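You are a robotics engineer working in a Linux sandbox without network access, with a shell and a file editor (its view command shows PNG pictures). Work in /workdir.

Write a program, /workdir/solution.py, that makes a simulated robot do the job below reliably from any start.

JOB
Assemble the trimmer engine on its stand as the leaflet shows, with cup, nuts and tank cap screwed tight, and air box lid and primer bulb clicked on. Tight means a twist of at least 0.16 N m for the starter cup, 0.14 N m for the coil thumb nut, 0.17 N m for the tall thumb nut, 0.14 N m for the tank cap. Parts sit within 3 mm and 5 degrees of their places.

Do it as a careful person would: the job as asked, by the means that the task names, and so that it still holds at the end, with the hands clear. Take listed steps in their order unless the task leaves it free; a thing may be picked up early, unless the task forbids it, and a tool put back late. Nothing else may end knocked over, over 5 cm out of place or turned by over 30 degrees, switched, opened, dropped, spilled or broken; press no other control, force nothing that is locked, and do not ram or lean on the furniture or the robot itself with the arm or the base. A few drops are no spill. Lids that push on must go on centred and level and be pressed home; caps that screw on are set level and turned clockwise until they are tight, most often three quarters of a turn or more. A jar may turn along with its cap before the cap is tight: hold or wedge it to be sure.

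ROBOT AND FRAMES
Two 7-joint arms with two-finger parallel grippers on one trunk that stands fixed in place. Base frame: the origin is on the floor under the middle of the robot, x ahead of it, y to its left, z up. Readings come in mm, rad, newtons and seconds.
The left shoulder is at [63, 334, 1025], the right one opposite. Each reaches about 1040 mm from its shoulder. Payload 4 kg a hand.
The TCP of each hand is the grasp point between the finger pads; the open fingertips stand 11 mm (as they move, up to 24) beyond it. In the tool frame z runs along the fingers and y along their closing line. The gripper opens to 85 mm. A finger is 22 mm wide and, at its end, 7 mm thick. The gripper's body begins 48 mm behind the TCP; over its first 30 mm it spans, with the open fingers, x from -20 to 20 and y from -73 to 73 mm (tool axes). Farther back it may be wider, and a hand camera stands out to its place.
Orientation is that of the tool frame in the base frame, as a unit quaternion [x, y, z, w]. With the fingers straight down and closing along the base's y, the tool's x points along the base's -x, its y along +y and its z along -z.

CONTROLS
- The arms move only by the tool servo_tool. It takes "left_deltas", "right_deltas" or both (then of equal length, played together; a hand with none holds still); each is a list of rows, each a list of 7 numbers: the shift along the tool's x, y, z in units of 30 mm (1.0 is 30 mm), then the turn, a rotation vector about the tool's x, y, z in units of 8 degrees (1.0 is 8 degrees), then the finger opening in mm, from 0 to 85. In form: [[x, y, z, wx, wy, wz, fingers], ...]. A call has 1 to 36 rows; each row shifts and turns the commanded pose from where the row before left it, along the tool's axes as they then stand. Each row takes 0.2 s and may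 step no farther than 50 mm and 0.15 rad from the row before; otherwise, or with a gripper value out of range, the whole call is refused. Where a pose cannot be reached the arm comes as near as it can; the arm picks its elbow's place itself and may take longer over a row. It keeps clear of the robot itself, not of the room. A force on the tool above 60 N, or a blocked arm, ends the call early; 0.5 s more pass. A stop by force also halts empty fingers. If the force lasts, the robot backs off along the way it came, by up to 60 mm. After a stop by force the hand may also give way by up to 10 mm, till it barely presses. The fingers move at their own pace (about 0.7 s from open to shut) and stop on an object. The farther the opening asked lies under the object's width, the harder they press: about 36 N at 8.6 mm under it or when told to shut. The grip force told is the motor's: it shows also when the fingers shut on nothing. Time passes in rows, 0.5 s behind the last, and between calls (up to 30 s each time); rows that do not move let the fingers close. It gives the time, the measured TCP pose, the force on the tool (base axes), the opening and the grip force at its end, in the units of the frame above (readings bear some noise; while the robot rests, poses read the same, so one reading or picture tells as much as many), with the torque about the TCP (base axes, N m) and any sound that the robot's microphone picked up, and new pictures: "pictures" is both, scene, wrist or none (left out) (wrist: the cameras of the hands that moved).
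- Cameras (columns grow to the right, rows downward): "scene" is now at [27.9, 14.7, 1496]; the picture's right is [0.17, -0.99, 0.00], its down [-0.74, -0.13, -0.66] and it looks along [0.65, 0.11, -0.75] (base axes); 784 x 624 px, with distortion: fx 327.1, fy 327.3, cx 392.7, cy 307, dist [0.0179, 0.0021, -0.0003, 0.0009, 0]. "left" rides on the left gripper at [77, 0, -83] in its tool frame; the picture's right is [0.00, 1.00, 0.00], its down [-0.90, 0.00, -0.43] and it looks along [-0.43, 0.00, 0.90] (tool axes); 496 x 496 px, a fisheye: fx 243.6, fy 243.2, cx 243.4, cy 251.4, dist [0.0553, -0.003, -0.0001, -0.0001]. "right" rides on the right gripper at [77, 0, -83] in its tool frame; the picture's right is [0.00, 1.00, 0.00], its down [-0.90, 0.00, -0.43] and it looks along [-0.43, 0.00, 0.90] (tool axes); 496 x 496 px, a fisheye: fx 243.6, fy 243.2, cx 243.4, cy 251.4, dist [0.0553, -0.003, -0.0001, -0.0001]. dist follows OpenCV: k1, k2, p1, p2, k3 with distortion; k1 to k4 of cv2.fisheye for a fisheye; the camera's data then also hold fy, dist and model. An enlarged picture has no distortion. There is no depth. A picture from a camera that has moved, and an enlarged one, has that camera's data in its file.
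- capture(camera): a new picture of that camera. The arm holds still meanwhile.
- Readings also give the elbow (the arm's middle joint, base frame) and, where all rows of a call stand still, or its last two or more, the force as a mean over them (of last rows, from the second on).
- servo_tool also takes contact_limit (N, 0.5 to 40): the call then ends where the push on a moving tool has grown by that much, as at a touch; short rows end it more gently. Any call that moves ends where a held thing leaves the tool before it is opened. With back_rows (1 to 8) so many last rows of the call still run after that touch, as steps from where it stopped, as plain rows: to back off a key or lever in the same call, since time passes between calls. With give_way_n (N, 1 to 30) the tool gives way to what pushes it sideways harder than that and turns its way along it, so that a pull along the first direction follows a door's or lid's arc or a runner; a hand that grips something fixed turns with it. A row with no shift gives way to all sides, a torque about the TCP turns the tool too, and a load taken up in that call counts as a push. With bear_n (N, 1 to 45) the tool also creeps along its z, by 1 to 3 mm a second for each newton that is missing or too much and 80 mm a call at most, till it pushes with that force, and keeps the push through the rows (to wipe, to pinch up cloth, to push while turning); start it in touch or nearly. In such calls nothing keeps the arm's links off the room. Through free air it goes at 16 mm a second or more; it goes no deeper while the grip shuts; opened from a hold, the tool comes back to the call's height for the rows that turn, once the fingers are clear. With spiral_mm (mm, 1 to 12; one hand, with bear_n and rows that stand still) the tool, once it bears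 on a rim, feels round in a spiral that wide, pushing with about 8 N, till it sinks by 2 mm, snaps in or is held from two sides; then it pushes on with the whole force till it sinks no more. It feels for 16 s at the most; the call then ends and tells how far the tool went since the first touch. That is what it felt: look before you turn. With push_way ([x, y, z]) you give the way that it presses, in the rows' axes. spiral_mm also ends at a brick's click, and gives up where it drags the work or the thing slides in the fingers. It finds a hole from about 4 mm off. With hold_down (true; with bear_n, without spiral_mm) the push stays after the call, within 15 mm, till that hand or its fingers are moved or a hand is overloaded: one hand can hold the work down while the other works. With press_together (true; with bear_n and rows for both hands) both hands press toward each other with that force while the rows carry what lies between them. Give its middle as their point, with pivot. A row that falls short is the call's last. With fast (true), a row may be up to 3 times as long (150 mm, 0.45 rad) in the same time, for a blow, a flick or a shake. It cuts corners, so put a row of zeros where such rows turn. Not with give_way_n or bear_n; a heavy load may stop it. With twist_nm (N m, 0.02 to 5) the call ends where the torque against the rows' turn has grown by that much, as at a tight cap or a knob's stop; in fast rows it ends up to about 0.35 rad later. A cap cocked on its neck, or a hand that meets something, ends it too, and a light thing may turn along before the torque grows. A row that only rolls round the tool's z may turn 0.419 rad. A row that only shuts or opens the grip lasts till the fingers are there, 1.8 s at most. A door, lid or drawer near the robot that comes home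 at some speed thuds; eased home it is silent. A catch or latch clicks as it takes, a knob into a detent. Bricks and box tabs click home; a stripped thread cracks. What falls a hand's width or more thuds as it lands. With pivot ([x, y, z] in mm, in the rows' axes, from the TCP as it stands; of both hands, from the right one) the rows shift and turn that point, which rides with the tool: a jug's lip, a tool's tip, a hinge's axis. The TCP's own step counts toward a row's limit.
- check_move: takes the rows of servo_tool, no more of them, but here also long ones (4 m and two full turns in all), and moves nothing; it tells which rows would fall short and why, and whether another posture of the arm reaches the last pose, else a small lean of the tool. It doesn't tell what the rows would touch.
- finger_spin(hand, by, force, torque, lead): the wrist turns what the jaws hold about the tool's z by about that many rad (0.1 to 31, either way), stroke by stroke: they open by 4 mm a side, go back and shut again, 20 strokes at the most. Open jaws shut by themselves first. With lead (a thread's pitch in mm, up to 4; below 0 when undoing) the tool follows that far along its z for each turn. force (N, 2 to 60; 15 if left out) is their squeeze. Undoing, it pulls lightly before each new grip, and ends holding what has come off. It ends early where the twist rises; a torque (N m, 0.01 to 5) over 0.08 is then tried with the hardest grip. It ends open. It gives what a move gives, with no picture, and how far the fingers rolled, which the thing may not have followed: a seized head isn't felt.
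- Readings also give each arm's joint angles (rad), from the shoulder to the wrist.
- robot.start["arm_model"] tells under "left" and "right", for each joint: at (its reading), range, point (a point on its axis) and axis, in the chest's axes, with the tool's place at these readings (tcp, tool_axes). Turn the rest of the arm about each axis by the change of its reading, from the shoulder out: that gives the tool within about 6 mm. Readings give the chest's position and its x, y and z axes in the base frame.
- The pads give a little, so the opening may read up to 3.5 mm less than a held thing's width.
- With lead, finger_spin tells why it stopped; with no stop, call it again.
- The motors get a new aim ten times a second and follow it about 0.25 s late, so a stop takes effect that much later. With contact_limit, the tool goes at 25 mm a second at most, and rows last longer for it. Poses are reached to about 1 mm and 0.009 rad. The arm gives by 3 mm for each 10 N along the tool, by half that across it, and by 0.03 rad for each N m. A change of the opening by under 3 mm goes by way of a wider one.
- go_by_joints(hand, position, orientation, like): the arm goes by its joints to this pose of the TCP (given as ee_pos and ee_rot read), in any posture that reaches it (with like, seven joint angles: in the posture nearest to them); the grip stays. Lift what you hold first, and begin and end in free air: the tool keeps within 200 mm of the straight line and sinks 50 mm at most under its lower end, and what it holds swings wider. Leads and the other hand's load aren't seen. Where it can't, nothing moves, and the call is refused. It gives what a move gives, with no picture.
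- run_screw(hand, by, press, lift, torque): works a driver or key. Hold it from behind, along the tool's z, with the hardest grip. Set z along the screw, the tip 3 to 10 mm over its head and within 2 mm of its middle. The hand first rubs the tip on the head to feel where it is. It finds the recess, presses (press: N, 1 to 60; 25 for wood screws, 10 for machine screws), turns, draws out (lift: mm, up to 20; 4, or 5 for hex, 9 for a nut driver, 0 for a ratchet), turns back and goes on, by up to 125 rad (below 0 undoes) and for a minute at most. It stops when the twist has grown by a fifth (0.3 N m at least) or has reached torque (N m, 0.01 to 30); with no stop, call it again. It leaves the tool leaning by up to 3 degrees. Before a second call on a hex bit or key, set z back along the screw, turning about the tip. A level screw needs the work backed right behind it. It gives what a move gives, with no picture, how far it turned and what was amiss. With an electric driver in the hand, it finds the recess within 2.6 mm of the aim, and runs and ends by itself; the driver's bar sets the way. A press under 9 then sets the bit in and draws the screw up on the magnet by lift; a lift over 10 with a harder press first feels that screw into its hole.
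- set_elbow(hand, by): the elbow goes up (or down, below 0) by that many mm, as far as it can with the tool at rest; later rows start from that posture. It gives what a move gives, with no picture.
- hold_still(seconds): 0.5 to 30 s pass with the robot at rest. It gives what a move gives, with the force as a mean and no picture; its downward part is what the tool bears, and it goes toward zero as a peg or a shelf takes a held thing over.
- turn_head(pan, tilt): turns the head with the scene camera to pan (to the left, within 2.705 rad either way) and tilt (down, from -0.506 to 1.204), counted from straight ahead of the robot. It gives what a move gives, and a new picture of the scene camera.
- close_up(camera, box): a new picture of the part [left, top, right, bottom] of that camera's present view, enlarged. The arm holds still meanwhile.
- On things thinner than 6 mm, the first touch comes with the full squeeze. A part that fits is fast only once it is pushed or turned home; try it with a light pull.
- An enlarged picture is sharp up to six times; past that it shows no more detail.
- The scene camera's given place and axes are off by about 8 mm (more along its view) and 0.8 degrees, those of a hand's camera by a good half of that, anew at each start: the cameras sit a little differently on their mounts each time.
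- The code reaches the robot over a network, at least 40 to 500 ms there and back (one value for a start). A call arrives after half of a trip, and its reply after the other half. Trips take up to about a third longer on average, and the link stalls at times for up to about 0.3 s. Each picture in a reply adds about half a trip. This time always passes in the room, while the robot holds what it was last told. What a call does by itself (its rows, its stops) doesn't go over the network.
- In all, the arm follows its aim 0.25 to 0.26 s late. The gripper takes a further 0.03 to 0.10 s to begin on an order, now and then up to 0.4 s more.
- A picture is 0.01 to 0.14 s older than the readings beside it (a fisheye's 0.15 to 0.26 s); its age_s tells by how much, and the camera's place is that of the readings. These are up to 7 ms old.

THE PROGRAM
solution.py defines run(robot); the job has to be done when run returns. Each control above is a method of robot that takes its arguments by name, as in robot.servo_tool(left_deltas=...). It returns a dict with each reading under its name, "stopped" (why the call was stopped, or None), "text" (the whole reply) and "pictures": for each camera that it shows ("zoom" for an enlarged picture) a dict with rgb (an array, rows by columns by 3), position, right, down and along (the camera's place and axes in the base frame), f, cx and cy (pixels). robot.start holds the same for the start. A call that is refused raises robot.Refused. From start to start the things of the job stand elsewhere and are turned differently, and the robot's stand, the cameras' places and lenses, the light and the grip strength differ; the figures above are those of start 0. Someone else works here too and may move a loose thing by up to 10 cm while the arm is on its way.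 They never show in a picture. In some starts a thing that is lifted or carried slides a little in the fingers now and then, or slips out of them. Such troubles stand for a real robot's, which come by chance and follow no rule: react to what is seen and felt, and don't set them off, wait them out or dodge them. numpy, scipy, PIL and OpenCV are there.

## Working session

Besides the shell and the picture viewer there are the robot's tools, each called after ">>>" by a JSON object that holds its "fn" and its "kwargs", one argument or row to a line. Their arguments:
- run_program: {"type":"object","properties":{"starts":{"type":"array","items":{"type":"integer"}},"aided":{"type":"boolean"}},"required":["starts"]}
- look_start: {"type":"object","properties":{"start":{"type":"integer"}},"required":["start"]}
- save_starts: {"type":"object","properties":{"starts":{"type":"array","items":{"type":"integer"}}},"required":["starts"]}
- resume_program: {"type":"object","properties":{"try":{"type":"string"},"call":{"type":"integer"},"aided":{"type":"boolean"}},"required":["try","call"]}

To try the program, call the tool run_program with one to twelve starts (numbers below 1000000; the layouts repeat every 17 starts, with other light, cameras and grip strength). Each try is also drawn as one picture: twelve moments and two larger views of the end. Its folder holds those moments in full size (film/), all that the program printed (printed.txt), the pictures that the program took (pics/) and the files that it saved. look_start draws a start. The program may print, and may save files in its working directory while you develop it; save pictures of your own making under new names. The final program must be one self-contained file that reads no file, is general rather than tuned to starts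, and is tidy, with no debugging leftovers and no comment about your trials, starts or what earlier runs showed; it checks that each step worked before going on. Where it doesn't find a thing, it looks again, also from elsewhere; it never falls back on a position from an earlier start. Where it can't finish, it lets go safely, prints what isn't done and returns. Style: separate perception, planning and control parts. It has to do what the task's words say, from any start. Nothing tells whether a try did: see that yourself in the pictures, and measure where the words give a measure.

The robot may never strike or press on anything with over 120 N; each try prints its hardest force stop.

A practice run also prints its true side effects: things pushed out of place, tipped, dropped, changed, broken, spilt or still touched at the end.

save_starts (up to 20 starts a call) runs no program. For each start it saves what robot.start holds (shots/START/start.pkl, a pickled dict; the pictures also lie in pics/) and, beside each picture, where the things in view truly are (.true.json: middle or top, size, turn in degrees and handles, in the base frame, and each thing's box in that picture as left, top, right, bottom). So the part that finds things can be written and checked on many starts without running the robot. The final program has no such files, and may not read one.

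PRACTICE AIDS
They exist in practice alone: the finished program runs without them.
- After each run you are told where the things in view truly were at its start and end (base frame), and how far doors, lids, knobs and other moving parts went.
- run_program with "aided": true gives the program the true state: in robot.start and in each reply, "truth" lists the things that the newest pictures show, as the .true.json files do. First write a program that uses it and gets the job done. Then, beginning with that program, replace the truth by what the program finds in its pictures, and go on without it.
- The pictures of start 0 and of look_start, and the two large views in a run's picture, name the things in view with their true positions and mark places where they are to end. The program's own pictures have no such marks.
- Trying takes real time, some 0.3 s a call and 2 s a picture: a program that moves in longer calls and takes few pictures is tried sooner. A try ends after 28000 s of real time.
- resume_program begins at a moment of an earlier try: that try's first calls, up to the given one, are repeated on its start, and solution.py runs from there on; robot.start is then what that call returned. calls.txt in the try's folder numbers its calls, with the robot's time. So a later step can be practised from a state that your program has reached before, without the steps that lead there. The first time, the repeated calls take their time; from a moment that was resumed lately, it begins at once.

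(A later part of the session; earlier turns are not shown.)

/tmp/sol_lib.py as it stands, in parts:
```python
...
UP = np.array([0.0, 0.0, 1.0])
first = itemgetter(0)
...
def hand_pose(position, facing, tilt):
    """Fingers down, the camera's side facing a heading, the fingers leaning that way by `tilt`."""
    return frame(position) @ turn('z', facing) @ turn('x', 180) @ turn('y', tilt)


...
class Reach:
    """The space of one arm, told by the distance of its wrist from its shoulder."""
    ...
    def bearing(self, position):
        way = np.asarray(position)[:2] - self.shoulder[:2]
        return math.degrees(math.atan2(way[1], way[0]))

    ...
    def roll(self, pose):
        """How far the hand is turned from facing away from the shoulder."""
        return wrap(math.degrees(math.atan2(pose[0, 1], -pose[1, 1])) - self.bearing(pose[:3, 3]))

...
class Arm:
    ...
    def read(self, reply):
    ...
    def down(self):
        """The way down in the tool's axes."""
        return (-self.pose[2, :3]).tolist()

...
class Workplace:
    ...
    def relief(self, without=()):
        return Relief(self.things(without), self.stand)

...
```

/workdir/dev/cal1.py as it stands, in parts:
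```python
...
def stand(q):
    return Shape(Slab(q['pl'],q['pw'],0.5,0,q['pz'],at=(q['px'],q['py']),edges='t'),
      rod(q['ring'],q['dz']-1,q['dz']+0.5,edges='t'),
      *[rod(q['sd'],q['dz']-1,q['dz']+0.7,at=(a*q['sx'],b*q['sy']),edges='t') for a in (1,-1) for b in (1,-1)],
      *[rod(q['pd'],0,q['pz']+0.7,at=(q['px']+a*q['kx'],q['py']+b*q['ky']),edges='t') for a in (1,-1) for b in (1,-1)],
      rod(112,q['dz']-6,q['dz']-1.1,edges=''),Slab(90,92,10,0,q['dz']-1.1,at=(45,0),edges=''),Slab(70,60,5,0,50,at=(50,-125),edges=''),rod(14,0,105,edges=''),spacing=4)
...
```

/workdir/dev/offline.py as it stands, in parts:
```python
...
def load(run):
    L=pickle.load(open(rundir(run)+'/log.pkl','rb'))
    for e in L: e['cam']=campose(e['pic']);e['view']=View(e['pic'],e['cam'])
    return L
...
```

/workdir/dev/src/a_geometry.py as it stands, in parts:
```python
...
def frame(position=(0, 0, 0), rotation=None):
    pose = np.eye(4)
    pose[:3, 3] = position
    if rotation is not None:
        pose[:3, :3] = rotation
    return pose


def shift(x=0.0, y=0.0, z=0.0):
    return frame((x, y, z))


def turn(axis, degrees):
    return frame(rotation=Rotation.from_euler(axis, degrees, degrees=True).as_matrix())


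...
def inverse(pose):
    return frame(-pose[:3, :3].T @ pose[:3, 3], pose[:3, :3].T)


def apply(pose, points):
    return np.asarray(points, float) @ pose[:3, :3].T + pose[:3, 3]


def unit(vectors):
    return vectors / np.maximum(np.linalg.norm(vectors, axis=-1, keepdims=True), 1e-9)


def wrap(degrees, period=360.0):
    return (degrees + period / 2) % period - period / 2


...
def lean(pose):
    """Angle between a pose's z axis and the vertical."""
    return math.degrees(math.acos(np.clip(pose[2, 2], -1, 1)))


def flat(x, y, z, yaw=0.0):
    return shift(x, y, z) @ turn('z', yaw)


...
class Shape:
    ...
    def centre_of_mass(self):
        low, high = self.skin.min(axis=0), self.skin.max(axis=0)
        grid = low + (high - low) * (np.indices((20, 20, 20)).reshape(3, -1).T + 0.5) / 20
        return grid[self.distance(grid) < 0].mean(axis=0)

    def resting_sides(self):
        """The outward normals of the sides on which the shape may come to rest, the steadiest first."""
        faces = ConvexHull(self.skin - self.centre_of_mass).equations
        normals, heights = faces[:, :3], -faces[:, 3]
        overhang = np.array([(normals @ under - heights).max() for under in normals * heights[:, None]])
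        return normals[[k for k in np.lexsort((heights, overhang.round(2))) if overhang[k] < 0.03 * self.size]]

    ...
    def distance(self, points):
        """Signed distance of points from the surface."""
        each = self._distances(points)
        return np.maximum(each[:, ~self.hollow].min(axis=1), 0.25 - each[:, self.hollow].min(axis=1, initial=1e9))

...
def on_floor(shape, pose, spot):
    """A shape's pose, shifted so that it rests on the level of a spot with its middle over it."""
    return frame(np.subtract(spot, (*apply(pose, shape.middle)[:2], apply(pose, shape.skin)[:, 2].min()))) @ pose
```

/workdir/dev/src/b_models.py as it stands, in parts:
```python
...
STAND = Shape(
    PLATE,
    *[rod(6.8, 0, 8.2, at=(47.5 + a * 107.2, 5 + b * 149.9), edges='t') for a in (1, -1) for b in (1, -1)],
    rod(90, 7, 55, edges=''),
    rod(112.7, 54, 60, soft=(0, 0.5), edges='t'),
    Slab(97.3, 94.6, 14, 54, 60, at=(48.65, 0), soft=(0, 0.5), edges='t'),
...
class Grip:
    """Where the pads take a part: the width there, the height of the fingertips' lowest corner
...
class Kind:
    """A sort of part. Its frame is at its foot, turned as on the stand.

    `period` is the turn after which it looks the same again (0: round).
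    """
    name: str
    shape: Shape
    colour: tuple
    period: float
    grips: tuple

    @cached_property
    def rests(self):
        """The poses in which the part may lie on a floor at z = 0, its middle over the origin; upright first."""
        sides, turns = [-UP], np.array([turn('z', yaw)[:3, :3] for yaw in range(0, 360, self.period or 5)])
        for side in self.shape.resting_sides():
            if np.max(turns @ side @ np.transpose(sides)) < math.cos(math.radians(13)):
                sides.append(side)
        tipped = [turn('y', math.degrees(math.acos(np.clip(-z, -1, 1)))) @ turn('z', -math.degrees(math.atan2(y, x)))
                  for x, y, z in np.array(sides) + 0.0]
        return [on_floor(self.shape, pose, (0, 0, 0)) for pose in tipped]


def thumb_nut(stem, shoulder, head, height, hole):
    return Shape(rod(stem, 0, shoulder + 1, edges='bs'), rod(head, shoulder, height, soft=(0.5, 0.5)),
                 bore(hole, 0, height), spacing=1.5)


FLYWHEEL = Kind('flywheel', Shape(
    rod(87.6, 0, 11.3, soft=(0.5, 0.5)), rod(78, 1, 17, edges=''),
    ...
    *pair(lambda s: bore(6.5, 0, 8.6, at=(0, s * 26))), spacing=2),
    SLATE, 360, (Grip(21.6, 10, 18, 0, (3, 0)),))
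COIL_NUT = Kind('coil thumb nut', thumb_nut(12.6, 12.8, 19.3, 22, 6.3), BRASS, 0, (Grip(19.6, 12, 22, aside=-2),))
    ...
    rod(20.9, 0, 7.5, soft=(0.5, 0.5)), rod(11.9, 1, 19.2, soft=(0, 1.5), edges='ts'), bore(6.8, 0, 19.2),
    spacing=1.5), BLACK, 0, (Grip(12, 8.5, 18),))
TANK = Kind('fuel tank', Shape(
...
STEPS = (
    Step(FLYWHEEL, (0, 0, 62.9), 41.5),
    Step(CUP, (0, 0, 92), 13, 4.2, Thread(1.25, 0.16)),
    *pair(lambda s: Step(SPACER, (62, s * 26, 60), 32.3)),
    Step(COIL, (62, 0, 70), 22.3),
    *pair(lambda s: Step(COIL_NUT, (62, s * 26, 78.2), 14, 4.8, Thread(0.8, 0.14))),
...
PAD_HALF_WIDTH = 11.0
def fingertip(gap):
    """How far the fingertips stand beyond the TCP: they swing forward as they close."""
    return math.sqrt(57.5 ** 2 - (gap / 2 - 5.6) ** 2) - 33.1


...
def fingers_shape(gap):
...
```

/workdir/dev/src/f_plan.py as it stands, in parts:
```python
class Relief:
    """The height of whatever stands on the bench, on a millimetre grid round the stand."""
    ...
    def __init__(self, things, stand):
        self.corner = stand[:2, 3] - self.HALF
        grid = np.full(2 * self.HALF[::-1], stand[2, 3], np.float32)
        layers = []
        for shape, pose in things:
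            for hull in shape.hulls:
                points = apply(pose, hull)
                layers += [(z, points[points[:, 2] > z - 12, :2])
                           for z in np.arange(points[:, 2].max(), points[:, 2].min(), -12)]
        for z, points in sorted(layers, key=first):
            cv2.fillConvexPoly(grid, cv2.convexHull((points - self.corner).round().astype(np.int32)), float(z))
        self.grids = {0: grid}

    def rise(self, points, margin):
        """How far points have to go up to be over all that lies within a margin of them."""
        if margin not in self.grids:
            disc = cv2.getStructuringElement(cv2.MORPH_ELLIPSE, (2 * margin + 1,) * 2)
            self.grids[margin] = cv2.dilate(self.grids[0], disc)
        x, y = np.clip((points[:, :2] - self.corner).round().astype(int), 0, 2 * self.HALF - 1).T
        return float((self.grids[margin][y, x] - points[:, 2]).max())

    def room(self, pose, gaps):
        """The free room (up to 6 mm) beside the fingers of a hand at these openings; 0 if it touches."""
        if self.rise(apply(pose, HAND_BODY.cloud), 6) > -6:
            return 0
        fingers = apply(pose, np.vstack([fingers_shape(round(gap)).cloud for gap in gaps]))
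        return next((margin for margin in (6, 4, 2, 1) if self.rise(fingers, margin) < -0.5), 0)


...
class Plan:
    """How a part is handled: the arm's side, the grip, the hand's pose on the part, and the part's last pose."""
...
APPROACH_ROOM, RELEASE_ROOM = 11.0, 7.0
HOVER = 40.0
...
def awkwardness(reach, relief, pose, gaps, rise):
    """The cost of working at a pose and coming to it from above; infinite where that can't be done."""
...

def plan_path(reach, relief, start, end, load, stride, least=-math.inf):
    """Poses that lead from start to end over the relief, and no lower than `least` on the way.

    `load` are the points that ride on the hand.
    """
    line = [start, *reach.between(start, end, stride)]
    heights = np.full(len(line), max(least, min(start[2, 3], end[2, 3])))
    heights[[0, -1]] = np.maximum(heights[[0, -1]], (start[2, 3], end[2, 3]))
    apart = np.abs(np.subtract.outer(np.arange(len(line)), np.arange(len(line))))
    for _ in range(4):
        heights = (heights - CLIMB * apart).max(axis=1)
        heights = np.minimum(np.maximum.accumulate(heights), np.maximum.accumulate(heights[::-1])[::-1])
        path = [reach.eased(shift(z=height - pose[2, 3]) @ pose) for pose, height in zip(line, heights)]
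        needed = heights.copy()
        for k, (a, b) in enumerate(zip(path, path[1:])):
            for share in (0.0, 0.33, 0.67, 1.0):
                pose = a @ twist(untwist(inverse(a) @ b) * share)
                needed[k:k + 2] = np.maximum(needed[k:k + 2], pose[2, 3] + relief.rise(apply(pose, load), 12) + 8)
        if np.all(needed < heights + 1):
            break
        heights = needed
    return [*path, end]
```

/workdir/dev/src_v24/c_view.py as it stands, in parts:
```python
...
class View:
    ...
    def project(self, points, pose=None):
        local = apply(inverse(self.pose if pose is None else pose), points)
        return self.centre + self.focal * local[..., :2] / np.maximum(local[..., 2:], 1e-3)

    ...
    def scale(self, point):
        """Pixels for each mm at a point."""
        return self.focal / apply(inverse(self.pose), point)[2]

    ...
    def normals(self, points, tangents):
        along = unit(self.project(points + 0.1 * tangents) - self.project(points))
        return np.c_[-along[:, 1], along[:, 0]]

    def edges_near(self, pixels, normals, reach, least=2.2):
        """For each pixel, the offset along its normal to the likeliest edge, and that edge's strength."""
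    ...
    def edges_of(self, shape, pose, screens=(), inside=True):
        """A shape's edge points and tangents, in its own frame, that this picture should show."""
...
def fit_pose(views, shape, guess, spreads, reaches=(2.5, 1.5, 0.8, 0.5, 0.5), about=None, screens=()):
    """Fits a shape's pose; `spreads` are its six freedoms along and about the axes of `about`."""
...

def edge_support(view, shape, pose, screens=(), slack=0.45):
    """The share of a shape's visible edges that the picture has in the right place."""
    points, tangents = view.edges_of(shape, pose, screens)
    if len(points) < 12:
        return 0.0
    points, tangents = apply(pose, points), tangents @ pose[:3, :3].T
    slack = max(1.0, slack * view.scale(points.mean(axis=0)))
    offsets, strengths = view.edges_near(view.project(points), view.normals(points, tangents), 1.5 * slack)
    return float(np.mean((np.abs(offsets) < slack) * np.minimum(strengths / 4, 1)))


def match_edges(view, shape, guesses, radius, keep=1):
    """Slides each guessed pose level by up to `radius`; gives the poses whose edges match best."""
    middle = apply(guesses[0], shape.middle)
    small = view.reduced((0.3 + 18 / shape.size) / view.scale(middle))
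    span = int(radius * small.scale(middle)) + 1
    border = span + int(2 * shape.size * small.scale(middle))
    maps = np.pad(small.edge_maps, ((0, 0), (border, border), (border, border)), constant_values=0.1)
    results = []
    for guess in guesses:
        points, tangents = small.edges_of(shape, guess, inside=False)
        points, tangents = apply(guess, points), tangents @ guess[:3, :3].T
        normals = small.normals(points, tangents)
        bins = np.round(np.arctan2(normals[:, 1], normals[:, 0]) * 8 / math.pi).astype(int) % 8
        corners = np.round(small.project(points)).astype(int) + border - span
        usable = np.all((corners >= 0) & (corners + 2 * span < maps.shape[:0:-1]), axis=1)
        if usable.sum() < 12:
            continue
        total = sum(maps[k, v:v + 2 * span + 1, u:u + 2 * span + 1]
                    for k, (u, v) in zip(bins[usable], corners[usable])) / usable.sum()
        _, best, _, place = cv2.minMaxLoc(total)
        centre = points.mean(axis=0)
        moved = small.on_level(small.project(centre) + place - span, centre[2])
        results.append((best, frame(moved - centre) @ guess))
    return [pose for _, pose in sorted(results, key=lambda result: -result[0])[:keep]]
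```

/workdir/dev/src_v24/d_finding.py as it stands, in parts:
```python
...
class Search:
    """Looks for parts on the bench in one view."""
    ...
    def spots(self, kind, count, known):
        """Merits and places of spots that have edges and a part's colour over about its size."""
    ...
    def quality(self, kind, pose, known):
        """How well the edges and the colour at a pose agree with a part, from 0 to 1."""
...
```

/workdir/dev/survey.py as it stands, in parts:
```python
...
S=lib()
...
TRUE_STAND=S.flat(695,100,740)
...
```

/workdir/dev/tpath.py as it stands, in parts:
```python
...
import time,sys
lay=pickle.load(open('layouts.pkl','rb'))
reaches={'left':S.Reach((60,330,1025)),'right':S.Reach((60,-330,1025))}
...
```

```bash
cd /workdir/dev
python3 - <<'E'
def sub(f,a,b,n=1):
    s=open(f).read(); assert s.count(a)>=1,(f,a); open(f,'w').write(s.replace(a,b) if n==0 else s.replace(a,b,n))
s=open('src/b_models.py').read()
a=s.index('    @cached_property\n    def rests'); b=s.index('def thumb_nut')
s=s[:a]+'''    @cached_property
    def rests(self):
        """The likeliest poses in which the part may lie on a floor at z = 0, its middle over the origin."""
        sides, turns = [-UP], np.array([turn('z', yaw)[:3, :3] for yaw in range(0, 360, self.period or 5)])
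        for side in self.shape.resting_sides():
            if np.max(turns @ side @ np.transpose(sides)) < math.cos(math.radians(13)):
                sides.append(side)
        poses = [on_floor(self.shape, turn('y', math.degrees(math.acos(np.clip(-z, -1, 1))))
                          @ turn('z', -math.degrees(math.atan2(y, x))), (0, 0, 0)) for x, y, z in sides]
        return sorted(poses, key=lambda pose: apply(pose, self.shape.centre_of_mass)[2])[:6]

    def headings(self, rest):
        """Turns about the vertical that cover all looks of the part in a resting pose."""
        period = self.period if abs(rest[2, 2]) > 0.99 else 360
        return np.arange(0, period or 1, np.clip(300 / self.shape.size, 7.5, 15))


'''+s[b:]
open('src/b_models.py','w').write(s)
sub('src/b_models.py',"BLACK, 0, (Grip(12, 8.5, 18),))","BLACK, 0, (Grip(12, 8.5, 18), Grip(21, 1.5, 7.5, aside=-4)))")
sub('src/b_models.py',"(Grip(21.6, 10, 18, 0, (3, 0)),))","(Grip(21.6, 10, 18, 0, (3, 0)), Grip(69.4, 1.5, 8.6, 0, aside=-3)))")

# edge matches
s=open('src/c_view.py').read()
a=s.index('def edge_support'); b=s.index('def match_edges')
s=s[:a]+'''def edge_agreement(view, shape, pose, screens=(), slack=0.45):
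    """For each visible edge point of a shape, how well the picture has it in the right place (0 to 1)."""
    points, tangents = view.edges_of(shape, pose, screens)
    if len(points) == 0:
        return np.zeros(0)
    points, tangents = apply(pose, points), tangents @ pose[:3, :3].T
    slack = max(1.0, slack * view.scale(points.mean(axis=0)))
    offsets, strengths = view.edges_near(view.project(points), view.normals(points, tangents), 1.5 * slack)
    return (np.abs(offsets) < slack) * np.minimum(strengths / 4, 1)


def edge_support(view, shape, pose, screens=(), slack=0.45):
    """The share of a shape's visible edges that the picture has in the right place."""
    agreement = edge_agreement(view, shape, pose, screens, slack)
    return float(agreement.mean()) if len(agreement) >= 12 else 0.0


'''+s[b:]
open('src/c_view.py','w').write(s)

open('src/d_finding.py','a').write('''

def fit_lying(views, kind, spot, floors, known, guesses=()):
    """The support and pose of the best fit near a spot, of a part that may lie on any side on any of the floors.

    Of the fits, the one that explains the most edges is taken; `guesses` are further poses to try.
    """
    shape, guesses, fits = kind.shape, list(guesses), []
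    for rest, floor in product(kind.rests, floors):
        turned = [flat(*spot[:2], floor, yaw) @ rest for yaw in kind.headings(rest)]
        guesses += match_edges(views[0], shape, turned, 8 + 0.6 * shape.size, keep=2)
    for pose in guesses:
        for spreads, doubt in (((3, 3, 0.7, 0.2, 0.2, 8), 0.5), ((3, 3, 4, 8, 8, 8), 0.54))[:len(views)]:
            pose = fit_pose(views, shape, pose, spreads, (4, 2.5, 1.5, 0.8, 0.6), frame(apply(pose, shape.middle)), known)
            agreement = np.concatenate([edge_agreement(view, shape, pose, known, 0.6) for view in views])
            if len(agreement) >= 12 * len(views):
                fits.append(((agreement - doubt).sum(), agreement.mean(), pose))
    return max(fits, key=first, default=(0.0, 0.0, None))[1:]


def likely_spots(views, kind, relief, known, fixtures):
    """Points where the views may show a part, however it lies and whatever it lies on; the likeliest first."""
    found = []
    for view in views:
        search = Search(view, relief.level, known)
        for _, spot in search.spots(kind, 5, [thing for thing in known if thing[0] not in fixtures]):
            spot = relief.meet(view.eye, spot, 0.4 * kind.shape.height)
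            _, pose = fit_lying([view], kind, spot, relief.floors(spot, kind.shape.size), known)
            if pose is not None:
                found.append((search.quality(kind, pose, known), apply(pose, kind.shape.middle)))
    return [spot for quality, spot in sorted(found, key=first, reverse=True) if quality > 0.4]
''')

sub('src/f_plan.py','''        self.corner = stand[:2, 3] - self.HALF
        grid = np.full(2 * self.HALF[::-1], stand[2, 3], np.float32)''','''        self.corner, self.level = stand[:2, 3] - self.HALF, stand[2, 3]
        grid = np.full(2 * self.HALF[::-1], self.level, np.float32)''')
s=open('src/f_plan.py').read()
a=s.index('    def rise(self'); b=s.index('    def room(self')
s=s[:a]+'''    def heights(self, points, margin=0):
        """The height of the highest thing within a margin of each point."""
        if margin not in self.grids:
            disc = cv2.getStructuringElement(cv2.MORPH_ELLIPSE, (2 * margin + 1,) * 2)
            self.grids[margin] = cv2.dilate(self.grids[0], disc)
        x, y = np.clip((points[:, :2] - self.corner).round().astype(int), 0, 2 * self.HALF - 1).T
        return self.grids[margin][y, x]

    def rise(self, points, margin):
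        """How far points have to go up to be over all that lies within a margin of them."""
        return float((self.heights(points, margin) - points[:, 2]).max())

    def meet(self, eye, toward, over):
        """The first point on a line of sight that is no more than `over` above the relief."""
        points = eye + unit(toward - eye) * np.arange(100, 1500, 1.5)[:, None]
        return points[np.argmax(points[:, 2] < self.heights(points) + over)]

    def floors(self, spot, radius):
        """The levels that take up a fair share of the ground round a spot."""
        around = spot[:2] + radius * (np.indices((9, 9)).reshape(2, -1).T / 4 - 1)
        levels, counts = np.unique(self.heights(around).round(1), return_counts=True)
        return [levels[k] for k in np.argsort(-counts)[:3] if counts[k] >= min(12, counts.max())]

'''+s[b:]
a=s.index('def plan_path')
s=s[:a]+'''TILTS = range(-36, 67, 6)


def side_holds(kind, pose):
    """For a part that lies anyhow: grips, the hand's headings on the part with a nearly level closing line,
    and for each the hand's tilt on the part at which the fingers point straight down."""
    up = pose[2, :3]
    for grip in kind.grips:
        ahead = math.degrees(math.atan2(up[1], up[0])) if grip.heading is None else grip.heading
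        for facing in ahead + np.arange(0, 360, 30 if grip.heading is None and abs(up[2]) > 0.95 else 180):
            forward, across, upward = up @ turn('z', facing)[:3, :3]
            if abs(across) < 0.4:
                yield grip, facing, math.degrees(math.atan2(-forward, upward))


def best_pinch(shape, grip, facing, tilt, ups):
    """The hand's pose on a part that gives the pads most of it while the fingertips stay off the floor,
    whichever of the directions `ups` is up; and the length (mm) over which the pads touch it."""
    spine = np.array([(*grip.at, z) for z in np.arange(0.5, shape.height)])
    spine = spine[np.abs(shape.distance(spine + turn('z', facing)[:3, 1] * grip.width / 2)) < 0.9]
    if len(spine) == 0:
        return None, 0
    hand, tip = hand_pose(spine.mean(axis=0), facing, tilt), fingertip(grip.width)
    aside, depth = np.indices((21, 21)).reshape(2, -1) - np.array([[10], [4]])
    x, _, z = apply(inverse(hand), spine).T[:, :, None]
    touch = ((np.abs(x + aside) < PAD_HALF_WIDTH - 1) & (z < depth - 1) & (z > depth - 20)).sum(axis=0)
    for up, corner in product(ups, (-PAD_HALF_WIDTH, PAD_HALF_WIDTH)):
        corners = apply(hand, np.c_[corner - aside, 0 * aside, depth])
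        touch *= corners @ up > (shape.skin @ up).min() + 1.3
    best = np.argmax(np.minimum(touch, 10) - 0.03 * np.hypot(aside, depth - 8))
    grasp = hand @ shift(-aside[best], 0, depth[best] - tip)
    clear = fingers_shape(round(grip.width + 2)).distance(apply(inverse(grasp), shape.cloud)).min() > -0.3
    return grasp, touch[best] * clear


def plan_righting(kind, pose, places, relief, reaches):
    """A way to take a part that lies awkwardly and set it down at one of the places: upright, or so nearly
    that it settles there; on its side if it lies upside down. None if there is no way."""
    shape, options = kind.shape, []
    foot = shape.skin[shape.skin[:, 2] < 0.5] - shape.centre_of_mass
    tipping = math.degrees(math.atan2(np.hypot(foot[:, 0], foot[:, 1]).min(), shape.centre_of_mass[2]))
    for grip, facing, plumb in side_holds(kind, pose):
        goals = [(0, 90), (0, -90)] if abs(plumb) > 135 else [
            (12 * share, math.copysign(min(share * tipping, abs(plumb)), plumb)) for share in (0, 0.25, 0.5)]
        for (cost, goal), tilt in product(goals, TILTS):
            last = wrap(plumb + tilt - goal)
            if TILTS[0] <= last <= TILTS[-1]:
                ups = pose[2, :3], -hand_pose((0, 0, 0), facing, goal)[:3, 2]
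                grasp, touch = best_pinch(shape, grip, facing, plumb + tilt, ups)
                if touch >= 3:
                    cost += 2 * max(0, 8 - touch) + ((tilt - 15) / 18) ** 2 + ((last - 15) / 18) ** 2
                    options.append((cost, grip, grasp, last))
    best, lowest = None, math.inf
    for (base, grip, grasp, last), (side, reach) in product(sorted(options, key=first), reaches.items()):
        gaps = grip.width, grip.width + APPROACH_ROOM
        cost = base + awkwardness(reach, relief, pose @ grasp, gaps, HOVER) if base < lowest else math.inf
        for place, aside in product(places, range(-90, 91, 30)) if cost < lowest else ():
            goal = on_floor(shape, hand_pose(place, reach.bearing(place) + aside, last) @ inverse(grasp), place)
            total = cost + np.linalg.norm(place - pose[:3, 3]) / 30
            if total < lowest and relief.rise(apply(goal, shape.cloud), 25) < 1:
                total += awkwardness(reach, relief, goal @ grasp, gaps, HOVER)
                if total < lowest:
                    best, lowest = Plan(side, grip, grasp, goal), total
    return best


'''+s[a:]
open('src/f_plan.py','w').write(s)
E
cat > tright.py <<'E'
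from survey import *
import time,sys
lay=pickle.load(open('layouts.pkl','rb'))
reaches={'left':S.Reach((60,330,1025)),'right':S.Reach((60,-330,1025))}
rng=np.random.default_rng(int(sys.argv[1]))
for i in [1,2,4,5,7,8,9,10,12,13,16]:
    kind=S.STEPS[i].kind
    for rest in kind.rests:
        if S.lean(rest)<1: continue
        o=[];t0=time.time()
        for trial in range(3):
            lf,P=lay[rng.integers(17)]; places=[S.apply(p,x.kind.shape.middle*(1,1,0)) for p,x in zip(P,S.STEPS)]
            P=[TRUE_STAND@S.shift(*x.seat) if j<i else p for j,(x,p) in enumerate(zip(S.STEPS,P))]
            things=[(S.STAND,TRUE_STAND),(S.LEAFLET,lf)]+[(x.kind.shape,p) for j,(x,p) in enumerate(zip(S.STEPS,P)) if j!=i]
            rel=S.Relief(things,TRUE_STAND)
            pose=S.flat(*places[i],rng.uniform(0,360))@rest
            pl=S.plan_righting(kind,pose,places,rel,reaches)
            if pl is None: o.append('NONE'); continue
            a,b=pose@pl.grasp,pl.goal@pl.grasp; r=reaches[pl.side]
            tl=lambda h: np.degrees(np.arctan2(h[2,0],-h[2,2]))
            o.append('%s g%d t%d>%d r%d/%d lean%d d%d'%(pl.side[0],kind.grips.index(pl.grip),tl(a),tl(b),r.roll(a),r.roll(b),S.lean(pl.goal),np.linalg.norm((pose-pl.goal)[:2,3])))
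        print(kind.name[-10:],round(S.lean(rest)),'%.0fs'%((time.time()-t0)/3),' | '.join(o))
E
python3 tright.py 0
```

```text
tarter cup 180 1s NONE | l g0 t59>-29 r57/29 lean90 d8 | l g0 t-30>59 r36/61 lean90 d8
tarter cup 90 1s l g0 t-12>42 r-20/61 lean35 d8 | l g0 t42>-12 r95/0 lean35 d9 | l g0 t24>-30 r27/29 lean35 d3
oil spacer 180 0s NONE | NONE | NONE
oil spacer 90 1s l g0 t-12>50 r-79/-61 lean27 d2 | l g0 t-12>50 r-32/-61 lean27 d3 | l g0 t30>-32 r34/29 lean27 d69
ition coil 180 0s r g1 t-30>59 r-52/-61 lean90 d10 | r g1 t-24>66 r-13/-61 lean89 d8 | r g1 t-30>59 r33/-61 lean90 d9
ition coil 125 0s NONE | NONE | NONE
ition coil 90 1s r g1 t36>-32 r40/-59 lean21 d11 | l g1 t-24>55 r-86/60 lean10 d12 | r g1 t54>-25 r-64/0 lean10 d8
ition coil 90 0s NONE | NONE | NONE
ition coil 90 0s NONE | NONE | NONE
 thumb nut 180 0s l g0 t66>-24 r59/-29 lean90 d11 | l g0 t66>-24 r69/-29 lean90 d204 | l g0 t65>-24 r-73/0 lean90 d10
 thumb nut 76 1s l g0 t65>-9 r-75/0 lean0 d10 | l g0 t54>-21 r74/-29 lean0 d10 | l g0 t-23>51 r-36/-61 lean0 d10
 thumb nut 90 0s r g0 t60>-29 r73/0 lean0 d118 | l g0 t-30>59 r-19/-61 lean0 d10 | NONE
rimer bulb 90 1s r g0 t-24>53 r46/-61 lean12 d10 | l g0 t42>-22 r32/-29 lean25 d376 | l g0 t54>-10 r-50/0 lean25 d266
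rimer bulb 180 1s r g0 t-29>59 r6/61 lean90 d10 | r g0 t-24>66 r-26/61 lean89 d10 | r g0 t-29>59 r-12/61 lean90 d10
air filter 180 0s l g1 t59>-29 r55/0 lean90 d247 | r g1 t54>-36 r-48/58 lean90 d95 | r g1 t54>-36 r49/29 lean90 d155
air filter 90 0s l g1 t36>-20 r-11/0 lean33 d215 | r g1 t30>-26 r27/-29 lean33 d87 | r g1 t-12>44 r-47/-60 lean33 d4
air filter 90 0s r g0 t0>56 r-36/-61 lean33 d126 | l g0 t48>-8 r39/-29 lean33 d121 | r g0 t30>-26 r21/0 lean33 d122
ir box lid 180 1s r g1 t-30>59 r79/-60 lean90 d10 | r g0 t-24>66 r-23/-61 lean90 d10 | l g1 t54>-36 r45/-29 lean90 d304
ir box lid 90 1s r g1 t24>-30 r3/0 lean35 d117 | r g1 t42>-12 r95/0 lean35 d12 | r g1 t42>-12 r77/0 lean35 d10
ir box lid 90 1s r g0 t48>-6 r68/0 lean35 d9 | r g0 t-12>42 r28/-60 lean35 d11 | r g0 t42>-12 r70/0 lean35 d9
ir box lid 90 0s NONE | NONE | NONE
ir box lid 90 0s NONE | NONE | NONE
tank mount 111 0s NONE | l g1 t-23>57 r64/61 lean29 d4 | l g1 t-23>57 r-46/-61 lean29 d4
tank mount 90 0s l g1 t-17>42 r76/-61 lean29 d13 | l g1 t30>-30 r-37/0 lean29 d6 | l g1 t-12>48 r-47/61 lean29 d11
tank mount 180 1s l g1 t-30>59 r11/-62 lean90 d9 | l g1 t60>-29 r61/58 lean89 d9 | l g1 t-30>59 r7/61 lean90 d9
fuel tank 90 0s NONE | NONE | NONE
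fuel tank 133 0s NONE | NONE | NONE
fuel tank 180 0s NONE | NONE | l g0 t-30>59 r-110/-61 lean90 d32
fuel tank 145 0s NONE | NONE | NONE
fuel tank 145 0s NONE | NONE | NONE
tank cap 180 1s l g0 t53>-36 r-48/-29 lean90 d151 | l g0 t66>-24 r-57/-29 lean90 d85 | l g0 t60>-29 r-58/0 lean89 d53
tank cap 90 0s l g0 t24>-33 r1/0 lean32 d95 | l g0 t-6>51 r-71/-60 lean32 d4 | l g0 t-6>51 r33/60 lean32 d5
 thumb nut 180 1s r g0 t66>-24 r59/0 lean90 d271 | r g0 t59>-29 r73/0 lean90 d248 | r g0 t65>-24 r-60/29 lean90 d196
 thumb nut 73 0s NONE | r g0 t54>-18 r-52/0 lean0 d116 | NONE
 thumb nut 90 0s NONE | r g0 t54>-30 r75/0 lean5 d220 | NONE
```

```bash
cd /workdir/dev; python3 - <<'E'
from survey import *
lay=pickle.load(open('layouts.pkl','rb'))
im=np.full((600,1300,3),255,np.uint8)
def px(p): return (int(650-(p[1]-100)),int(600-(p[0]-450)))
for s in range(17):
    lf,P=lay[s]
    for st,p in zip(S.STEPS,P):
        c=S.apply(p,st.kind.shape.middle); cv2.circle(im,px(c),int(st.kind.shape.size*0.8),(0,0,255) if s==0 else (150,150,150),2 if s==0 else 1)
pl=S.apply(TRUE_STAND,S.STAND.hulls[0]); cv2.polylines(im,[cv2.convexHull(np.array([px(p) for p in pl]))],True,(255,0,0),2)
for x in range(500,1001,100): cv2.putText(im,str(x),(0,px((x,0))[1]),0,0.5,(0,0,0))
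for y in range(-500,701,100): cv2.putText(im,str(y),(px((0,y))[0],595),0,0.5,(0,0,0))
sc=cv2.imread('/workdir/start0/pics/000_scene.png')[...,::-1]
grid([cv2.resize(im,(975,450)),cv2.resize(sc[100:462],(975,450))],'m.png',1)
E
```

```text
(no output)
```

View /workdir/dev/m.png

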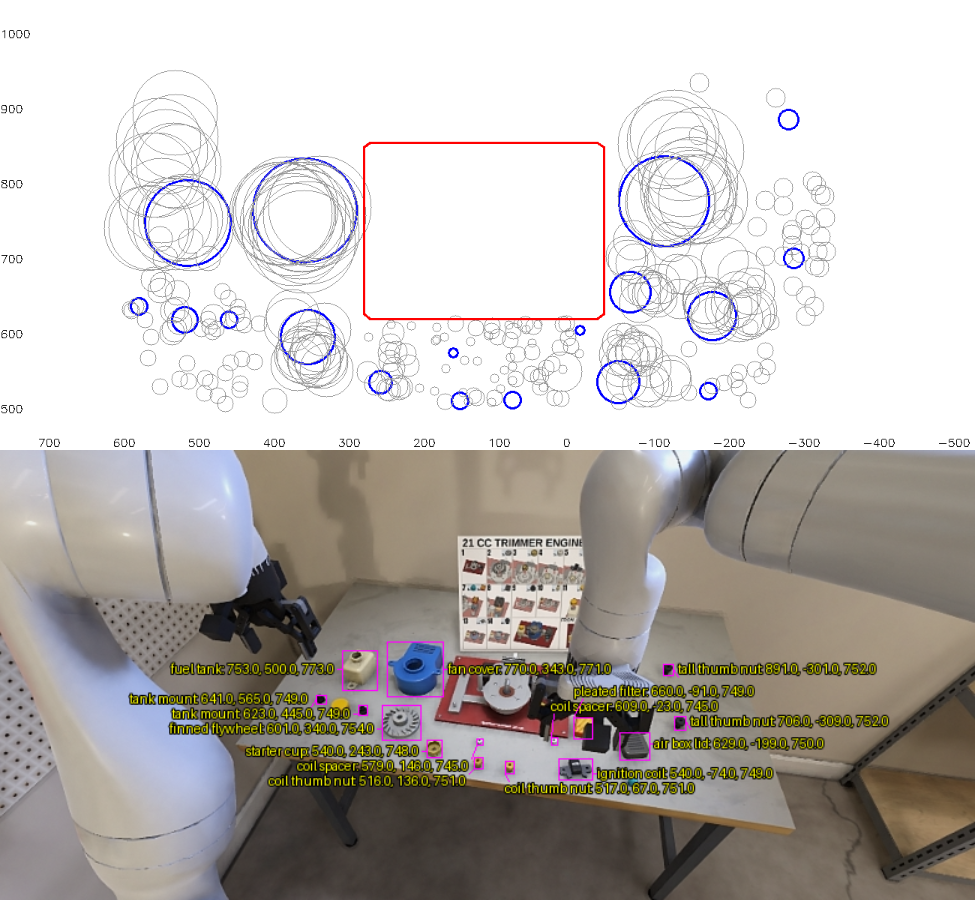

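```bash
cd /workdir/dev
python3 - <<'E'
def sub(f,a,b,n=1):
    s=open(f).read(); assert s.count(a)>=1,(f,a); open(f,'w').write(s.replace(a,b) if n==0 else s.replace(a,b,n))
s=open('src/f_plan.py').read()
a=s.index('def best_pinch'); b=s.index('def plan_path')
s=s[:a]+'''def best_pinch(shape, grip, facing, tilt, ups):
    """The hand's pose on a part that gives the pads most of it while the fingertips stay off the floor,
    whichever of the directions `ups` is up; and the length (mm) over which the pads touch it."""
    spine = np.array([(*grip.at, z) for z in np.arange(0.5, shape.height)])
    spine = spine[np.abs(shape.distance(spine + turn('z', facing)[:3, 1] * grip.width / 2)) < 0.9]
    if len(spine) == 0:
        return None, 0
    hand, tip = hand_pose(spine.mean(axis=0), facing, tilt), fingertip(grip.width)
    aside, depth = np.indices((25, 21)).reshape(2, -1) - np.array([[12], [4]])
    x, _, z = apply(inverse(hand), spine).T[:, :, None]
    touch = ((np.abs(x + aside) < PAD_HALF_WIDTH - 1) & (z < depth - 1) & (z > depth - 20)).sum(axis=0)
    for edge, back in product((-PAD_HALF_WIDTH, PAD_HALF_WIDTH), (0, 30)):
        corners = apply(hand, np.c_[edge - aside, np.full(len(aside), grip.width / 2 + 2.5), depth - back])
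        touch *= shape.distance(corners) > 1.2
        for up in ups:
            touch *= corners @ up > (shape.skin @ up).min() + 1.3
    best = np.argmax(np.minimum(touch, 10) - 0.03 * np.hypot(aside, depth - 8))
    grasp = hand @ shift(-aside[best], 0, depth[best] - tip)
    clear = fingers_shape(round(grip.width + 2)).distance(apply(inverse(grasp), shape.cloud)).min() > -0.3
    return grasp, touch[best] * clear


def pinches(kind, pose, righting):
    """Ways to take up a part that lies anyhow and set it down again, the cheapest first: the cost, the grip,
    the hand's pose on the part and the hand's last tilt.

    With `righting` it ends upright, or so nearly that it settles there; on its side if it lies upside down.
    """
    shape, options = kind.shape, []
    foot = np.hypot(*(shape.skin[shape.skin[:, 2] < 0.5] - shape.centre_of_mass).T[:2])
    tipping = math.degrees(math.atan2(foot.min(), shape.centre_of_mass[2]))
    for grip, facing, plumb in side_holds(kind, pose):
        if not righting:
            goals = [(0, plumb)]
        elif abs(plumb) > 135:
            goals = [(0, 90), (0, -90)]
        else:
            goals = [(12 * share, np.clip(plumb, -share * tipping, share * tipping)) for share in (0, 0.25, 0.5)]
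        for (cost, goal), tilt in product(goals, TILTS):
            last = wrap(plumb + tilt - goal)
            if TILTS[0] <= last <= TILTS[-1]:
                ups = pose[2, :3], -hand_pose((0, 0, 0), facing, goal)[:3, 2]
                grasp, touch = best_pinch(shape, grip, facing, plumb + tilt, ups)
                if touch >= 3:
                    cost += 2 * max(0, 8 - touch) + ((tilt - 15) / 18) ** 2 + ((last - 15) / 18) ** 2
                    options.append((cost, grip, grasp, last))
    return sorted(options, key=first)


def plan_righting(kind, pose, places, relief, reaches):
    """A way to turn a part toward upright at one of the places on the bench; failing that, to take it
    as it lies to a place with more room. None if there is neither."""
    places = np.array(places)
    room, way = relief.open_ground(places), np.linalg.norm(places - pose[:3, 3], axis=1)
    for righting in (True, False):
        costs = way / 40 + np.maximum(0, 130 - room) / (20 if righting else 4)
        usable = (room > kind.shape.size + 15) & ((way > 50) | (righting and lean(pose) > 20))
        best, lowest = None, math.inf
        for (base, grip, grasp, last), (side, reach) in product(pinches(kind, pose, righting), reaches.items()):
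            gaps = grip.width, grip.width + APPROACH_ROOM
            taking = base + awkwardness(reach, relief, pose @ grasp, gaps, HOVER) if base < lowest else math.inf
            for k, aside in product([k for k in np.argsort(costs) if usable[k]], range(-90, 91, 30)):
                if taking + costs[k] >= lowest:
                    break
                hand = hand_pose(places[k], reach.bearing(places[k]) + aside, last)
                goal = on_floor(kind.shape, hand @ inverse(grasp), places[k])
                cost = taking + costs[k] + awkwardness(reach, relief, goal @ grasp, gaps, HOVER)
                if cost < lowest:
                    best, lowest = Plan(side, grip, grasp, goal), cost
        if best is not None:
            return best
    return None


def bench_places(spots, level):
    """A grid of places between spots that are known to be on the bench."""
    outline = cv2.convexHull(np.float32(spots)[:, :2].copy())
    left, top, width, height = cv2.boundingRect(outline)
    return [(x, y, level) for x, y in product(range(left, left + width, 30), range(top, top + height, 30))
            if cv2.pointPolygonTest(outline, (x, y), True) > 10]


'''+s[b:]
s=s.replace('''        x, y = np.clip((points[:, :2] - self.corner).round().astype(int), 0, 2 * self.HALF - 1).T
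        return self.grids[margin][y, x]
''','''        return self.grids[margin][self.cells(points)]

    def open_ground(self, points):
        """How far each point is from the nearest thing on the bench."""
        return cv2.distanceTransform(np.uint8(self.grids[0] < self.level + 1), cv2.DIST_L2, 3)[self.cells(points)]
''').replace('''    def heights(self, points, margin=0):''','''    def cells(self, points):
        x, y = np.clip((points[:, :2] - self.corner).round().astype(int), 0, 2 * self.HALF - 1).T
        return y, x

    def heights(self, points, margin=0):''')
open('src/f_plan.py','w').write(s)
sub('tright.py',"pl=S.plan_righting(kind,pose,places,rel,reaches)","pl=S.plan_righting(kind,pose,S.bench_places(places,740),rel,reaches)")
E
python3 tright.py 0
```

```text
tarter cup 180 1s r g0 t53>-35 r-38/-58 lean90 d283 | l g0 t59>-29 r57/0 lean90 d24 | l g0 t65>-24 r68/0 lean90 d28
tarter cup 90 1s l g0 t-12>42 r-20/61 lean35 d49 | r g0 t42>-12 r34/0 lean35 d391 | l g0 t24>-30 r27/0 lean35 d26
oil spacer 180 2s r g0 t11>12 r8/0 lean179 d52 | l g0 t12>12 r5/0 lean180 d377 | l g0 t12>12 r8/0 lean180 d244
oil spacer 90 1s l g0 t-12>50 r-79/-61 lean27 d28 | l g0 t-12>50 r-32/-61 lean27 d32 | r g0 t36>-26 r-29/0 lean27 d350
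ition coil 180 0s r g1 t-30>59 r-52/-61 lean90 d51 | r g1 t-24>66 r-13/-61 lean89 d44 | r g1 t-30>59 r33/-61 lean90 d10
ition coil 125 0s r g1 t11>11 r25/0 lean125 d111 | l g1 t11>11 r-2/0 lean125 d52 | r g1 t11>12 r-24/0 lean125 d58
ition coil 90 0s r g1 t36>-32 r40/29 lean21 d87 | l g1 t-24>44 r-86/0 lean21 d188 | r g1 t54>-25 r-64/0 lean10 d27
ition coil 90 0s NONE | NONE | NONE
ition coil 90 0s NONE | NONE | NONE
 thumb nut 180 0s l g0 t66>-24 r59/-29 lean90 d29 | l g0 t66>-24 r69/-29 lean90 d161 | l g0 t65>-24 r-73/-29 lean90 d35
 thumb nut 76 1s l g0 t54>-21 r-75/0 lean0 d70 | l g0 t54>-21 r74/-29 lean0 d14 | l g0 t-23>51 r-36/-61 lean0 d34
 thumb nut 90 1s r g0 t60>-17 r73/0 lean12 d43 | l g0 t-30>59 r-19/-61 lean0 d54 | r g0 t11>12 r-14/0 lean89 d113
rimer bulb 90 1s r g0 t-30>34 r47/-30 lean25 d174 | l g0 t42>-22 r32/0 lean25 d302 | l g0 t60>-4 r-50/0 lean25 d201
rimer bulb 180 2s r g0 t-29>59 r6/-61 lean90 d81 | r g0 t-24>66 r-26/61 lean89 d60 | r g0 t-29>59 r-12/-61 lean90 d61
air filter 180 1s l g1 t59>-29 r55/-29 lean90 d240 | r g1 t54>-36 r-48/58 lean90 d94 | r g1 t54>-36 r49/58 lean90 d150
air filter 90 1s l g1 t36>-20 r-11/0 lean33 d195 | r g1 t30>-26 r27/0 lean33 d113 | r g1 t-12>44 r-47/-60 lean33 d48
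air filter 90 0s r g0 t0>56 r-36/-60 lean33 d60 | l g0 t42>-14 r39/0 lean33 d232 | r g0 t30>-26 r21/0 lean33 d117
ir box lid 180 1s l g0 t59>-29 r41/-29 lean90 d367 | r g0 t-24>66 r-23/61 lean90 d55 | l g1 t54>-36 r45/-29 lean90 d329
ir box lid 90 1s r g1 t24>-30 r3/0 lean35 d116 | r g1 t42>-12 r95/0 lean35 d30 | r g1 t42>-12 r77/0 lean35 d26
ir box lid 90 1s r g0 t42>-12 r68/0 lean35 d60 | r g0 t-12>42 r28/-60 lean35 d36 | r g0 t42>-12 r70/0 lean35 d29
ir box lid 90 0s NONE | NONE | NONE
ir box lid 90 0s NONE | NONE | NONE
tank mount 111 0s l g1 t11>12 r-17/0 lean110 d107 | l g1 t-23>57 r64/-61 lean29 d18 | l g1 t-23>57 r-46/-61 lean29 d115
tank mount 90 1s l g1 t-17>42 r76/-61 lean29 d17 | l g1 t30>-30 r-37/29 lean29 d87 | l g1 t-12>48 r-47/-61 lean29 d57
tank mount 180 1s l g1 t-30>59 r11/-62 lean90 d55 | l g1 t60>-29 r61/0 lean89 d188 | l g1 t-30>59 r7/-61 lean90 d23
fuel tank 90 0s NONE | l g1 t12>12 r-11/0 lean89 d257 | NONE
fuel tank 133 0s NONE | NONE | l g1 t42>42 r-40/-63 lean133 d268
fuel tank 180 1s l g0 t12>12 r-25/0 lean179 d245 | NONE | l g0 t-30>59 r-110/-61 lean90 d46
fuel tank 145 0s NONE | NONE | NONE
fuel tank 145 0s NONE | NONE | NONE
tank cap 180 0s l g0 t59>-29 r-78/0 lean90 d131 | l g0 t66>-24 r-57/0 lean90 d120 | l g0 t65>-24 r-58/0 lean90 d31
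tank cap 90 0s l g0 t24>-33 r1/29 lean32 d71 | l g0 t-6>51 r-71/-60 lean32 d54 | l g0 t-6>51 r33/-60 lean32 d3
 thumb nut 180 1s r g0 t66>-24 r59/0 lean90 d264 | r g0 t66>-23 r73/0 lean90 d201 | r g0 t65>-24 r-60/0 lean90 d249
 thumb nut 73 1s r g0 t23>24 r-60/0 lean72 d53 | r g0 t54>-18 r-52/0 lean0 d120 | r g0 t29>29 r26/0 lean72 d73
 thumb nut 90 1s NONE | r g0 t54>-24 r75/0 lean11 d201 | r g0 t12>12 r46/0 lean89 d102
```

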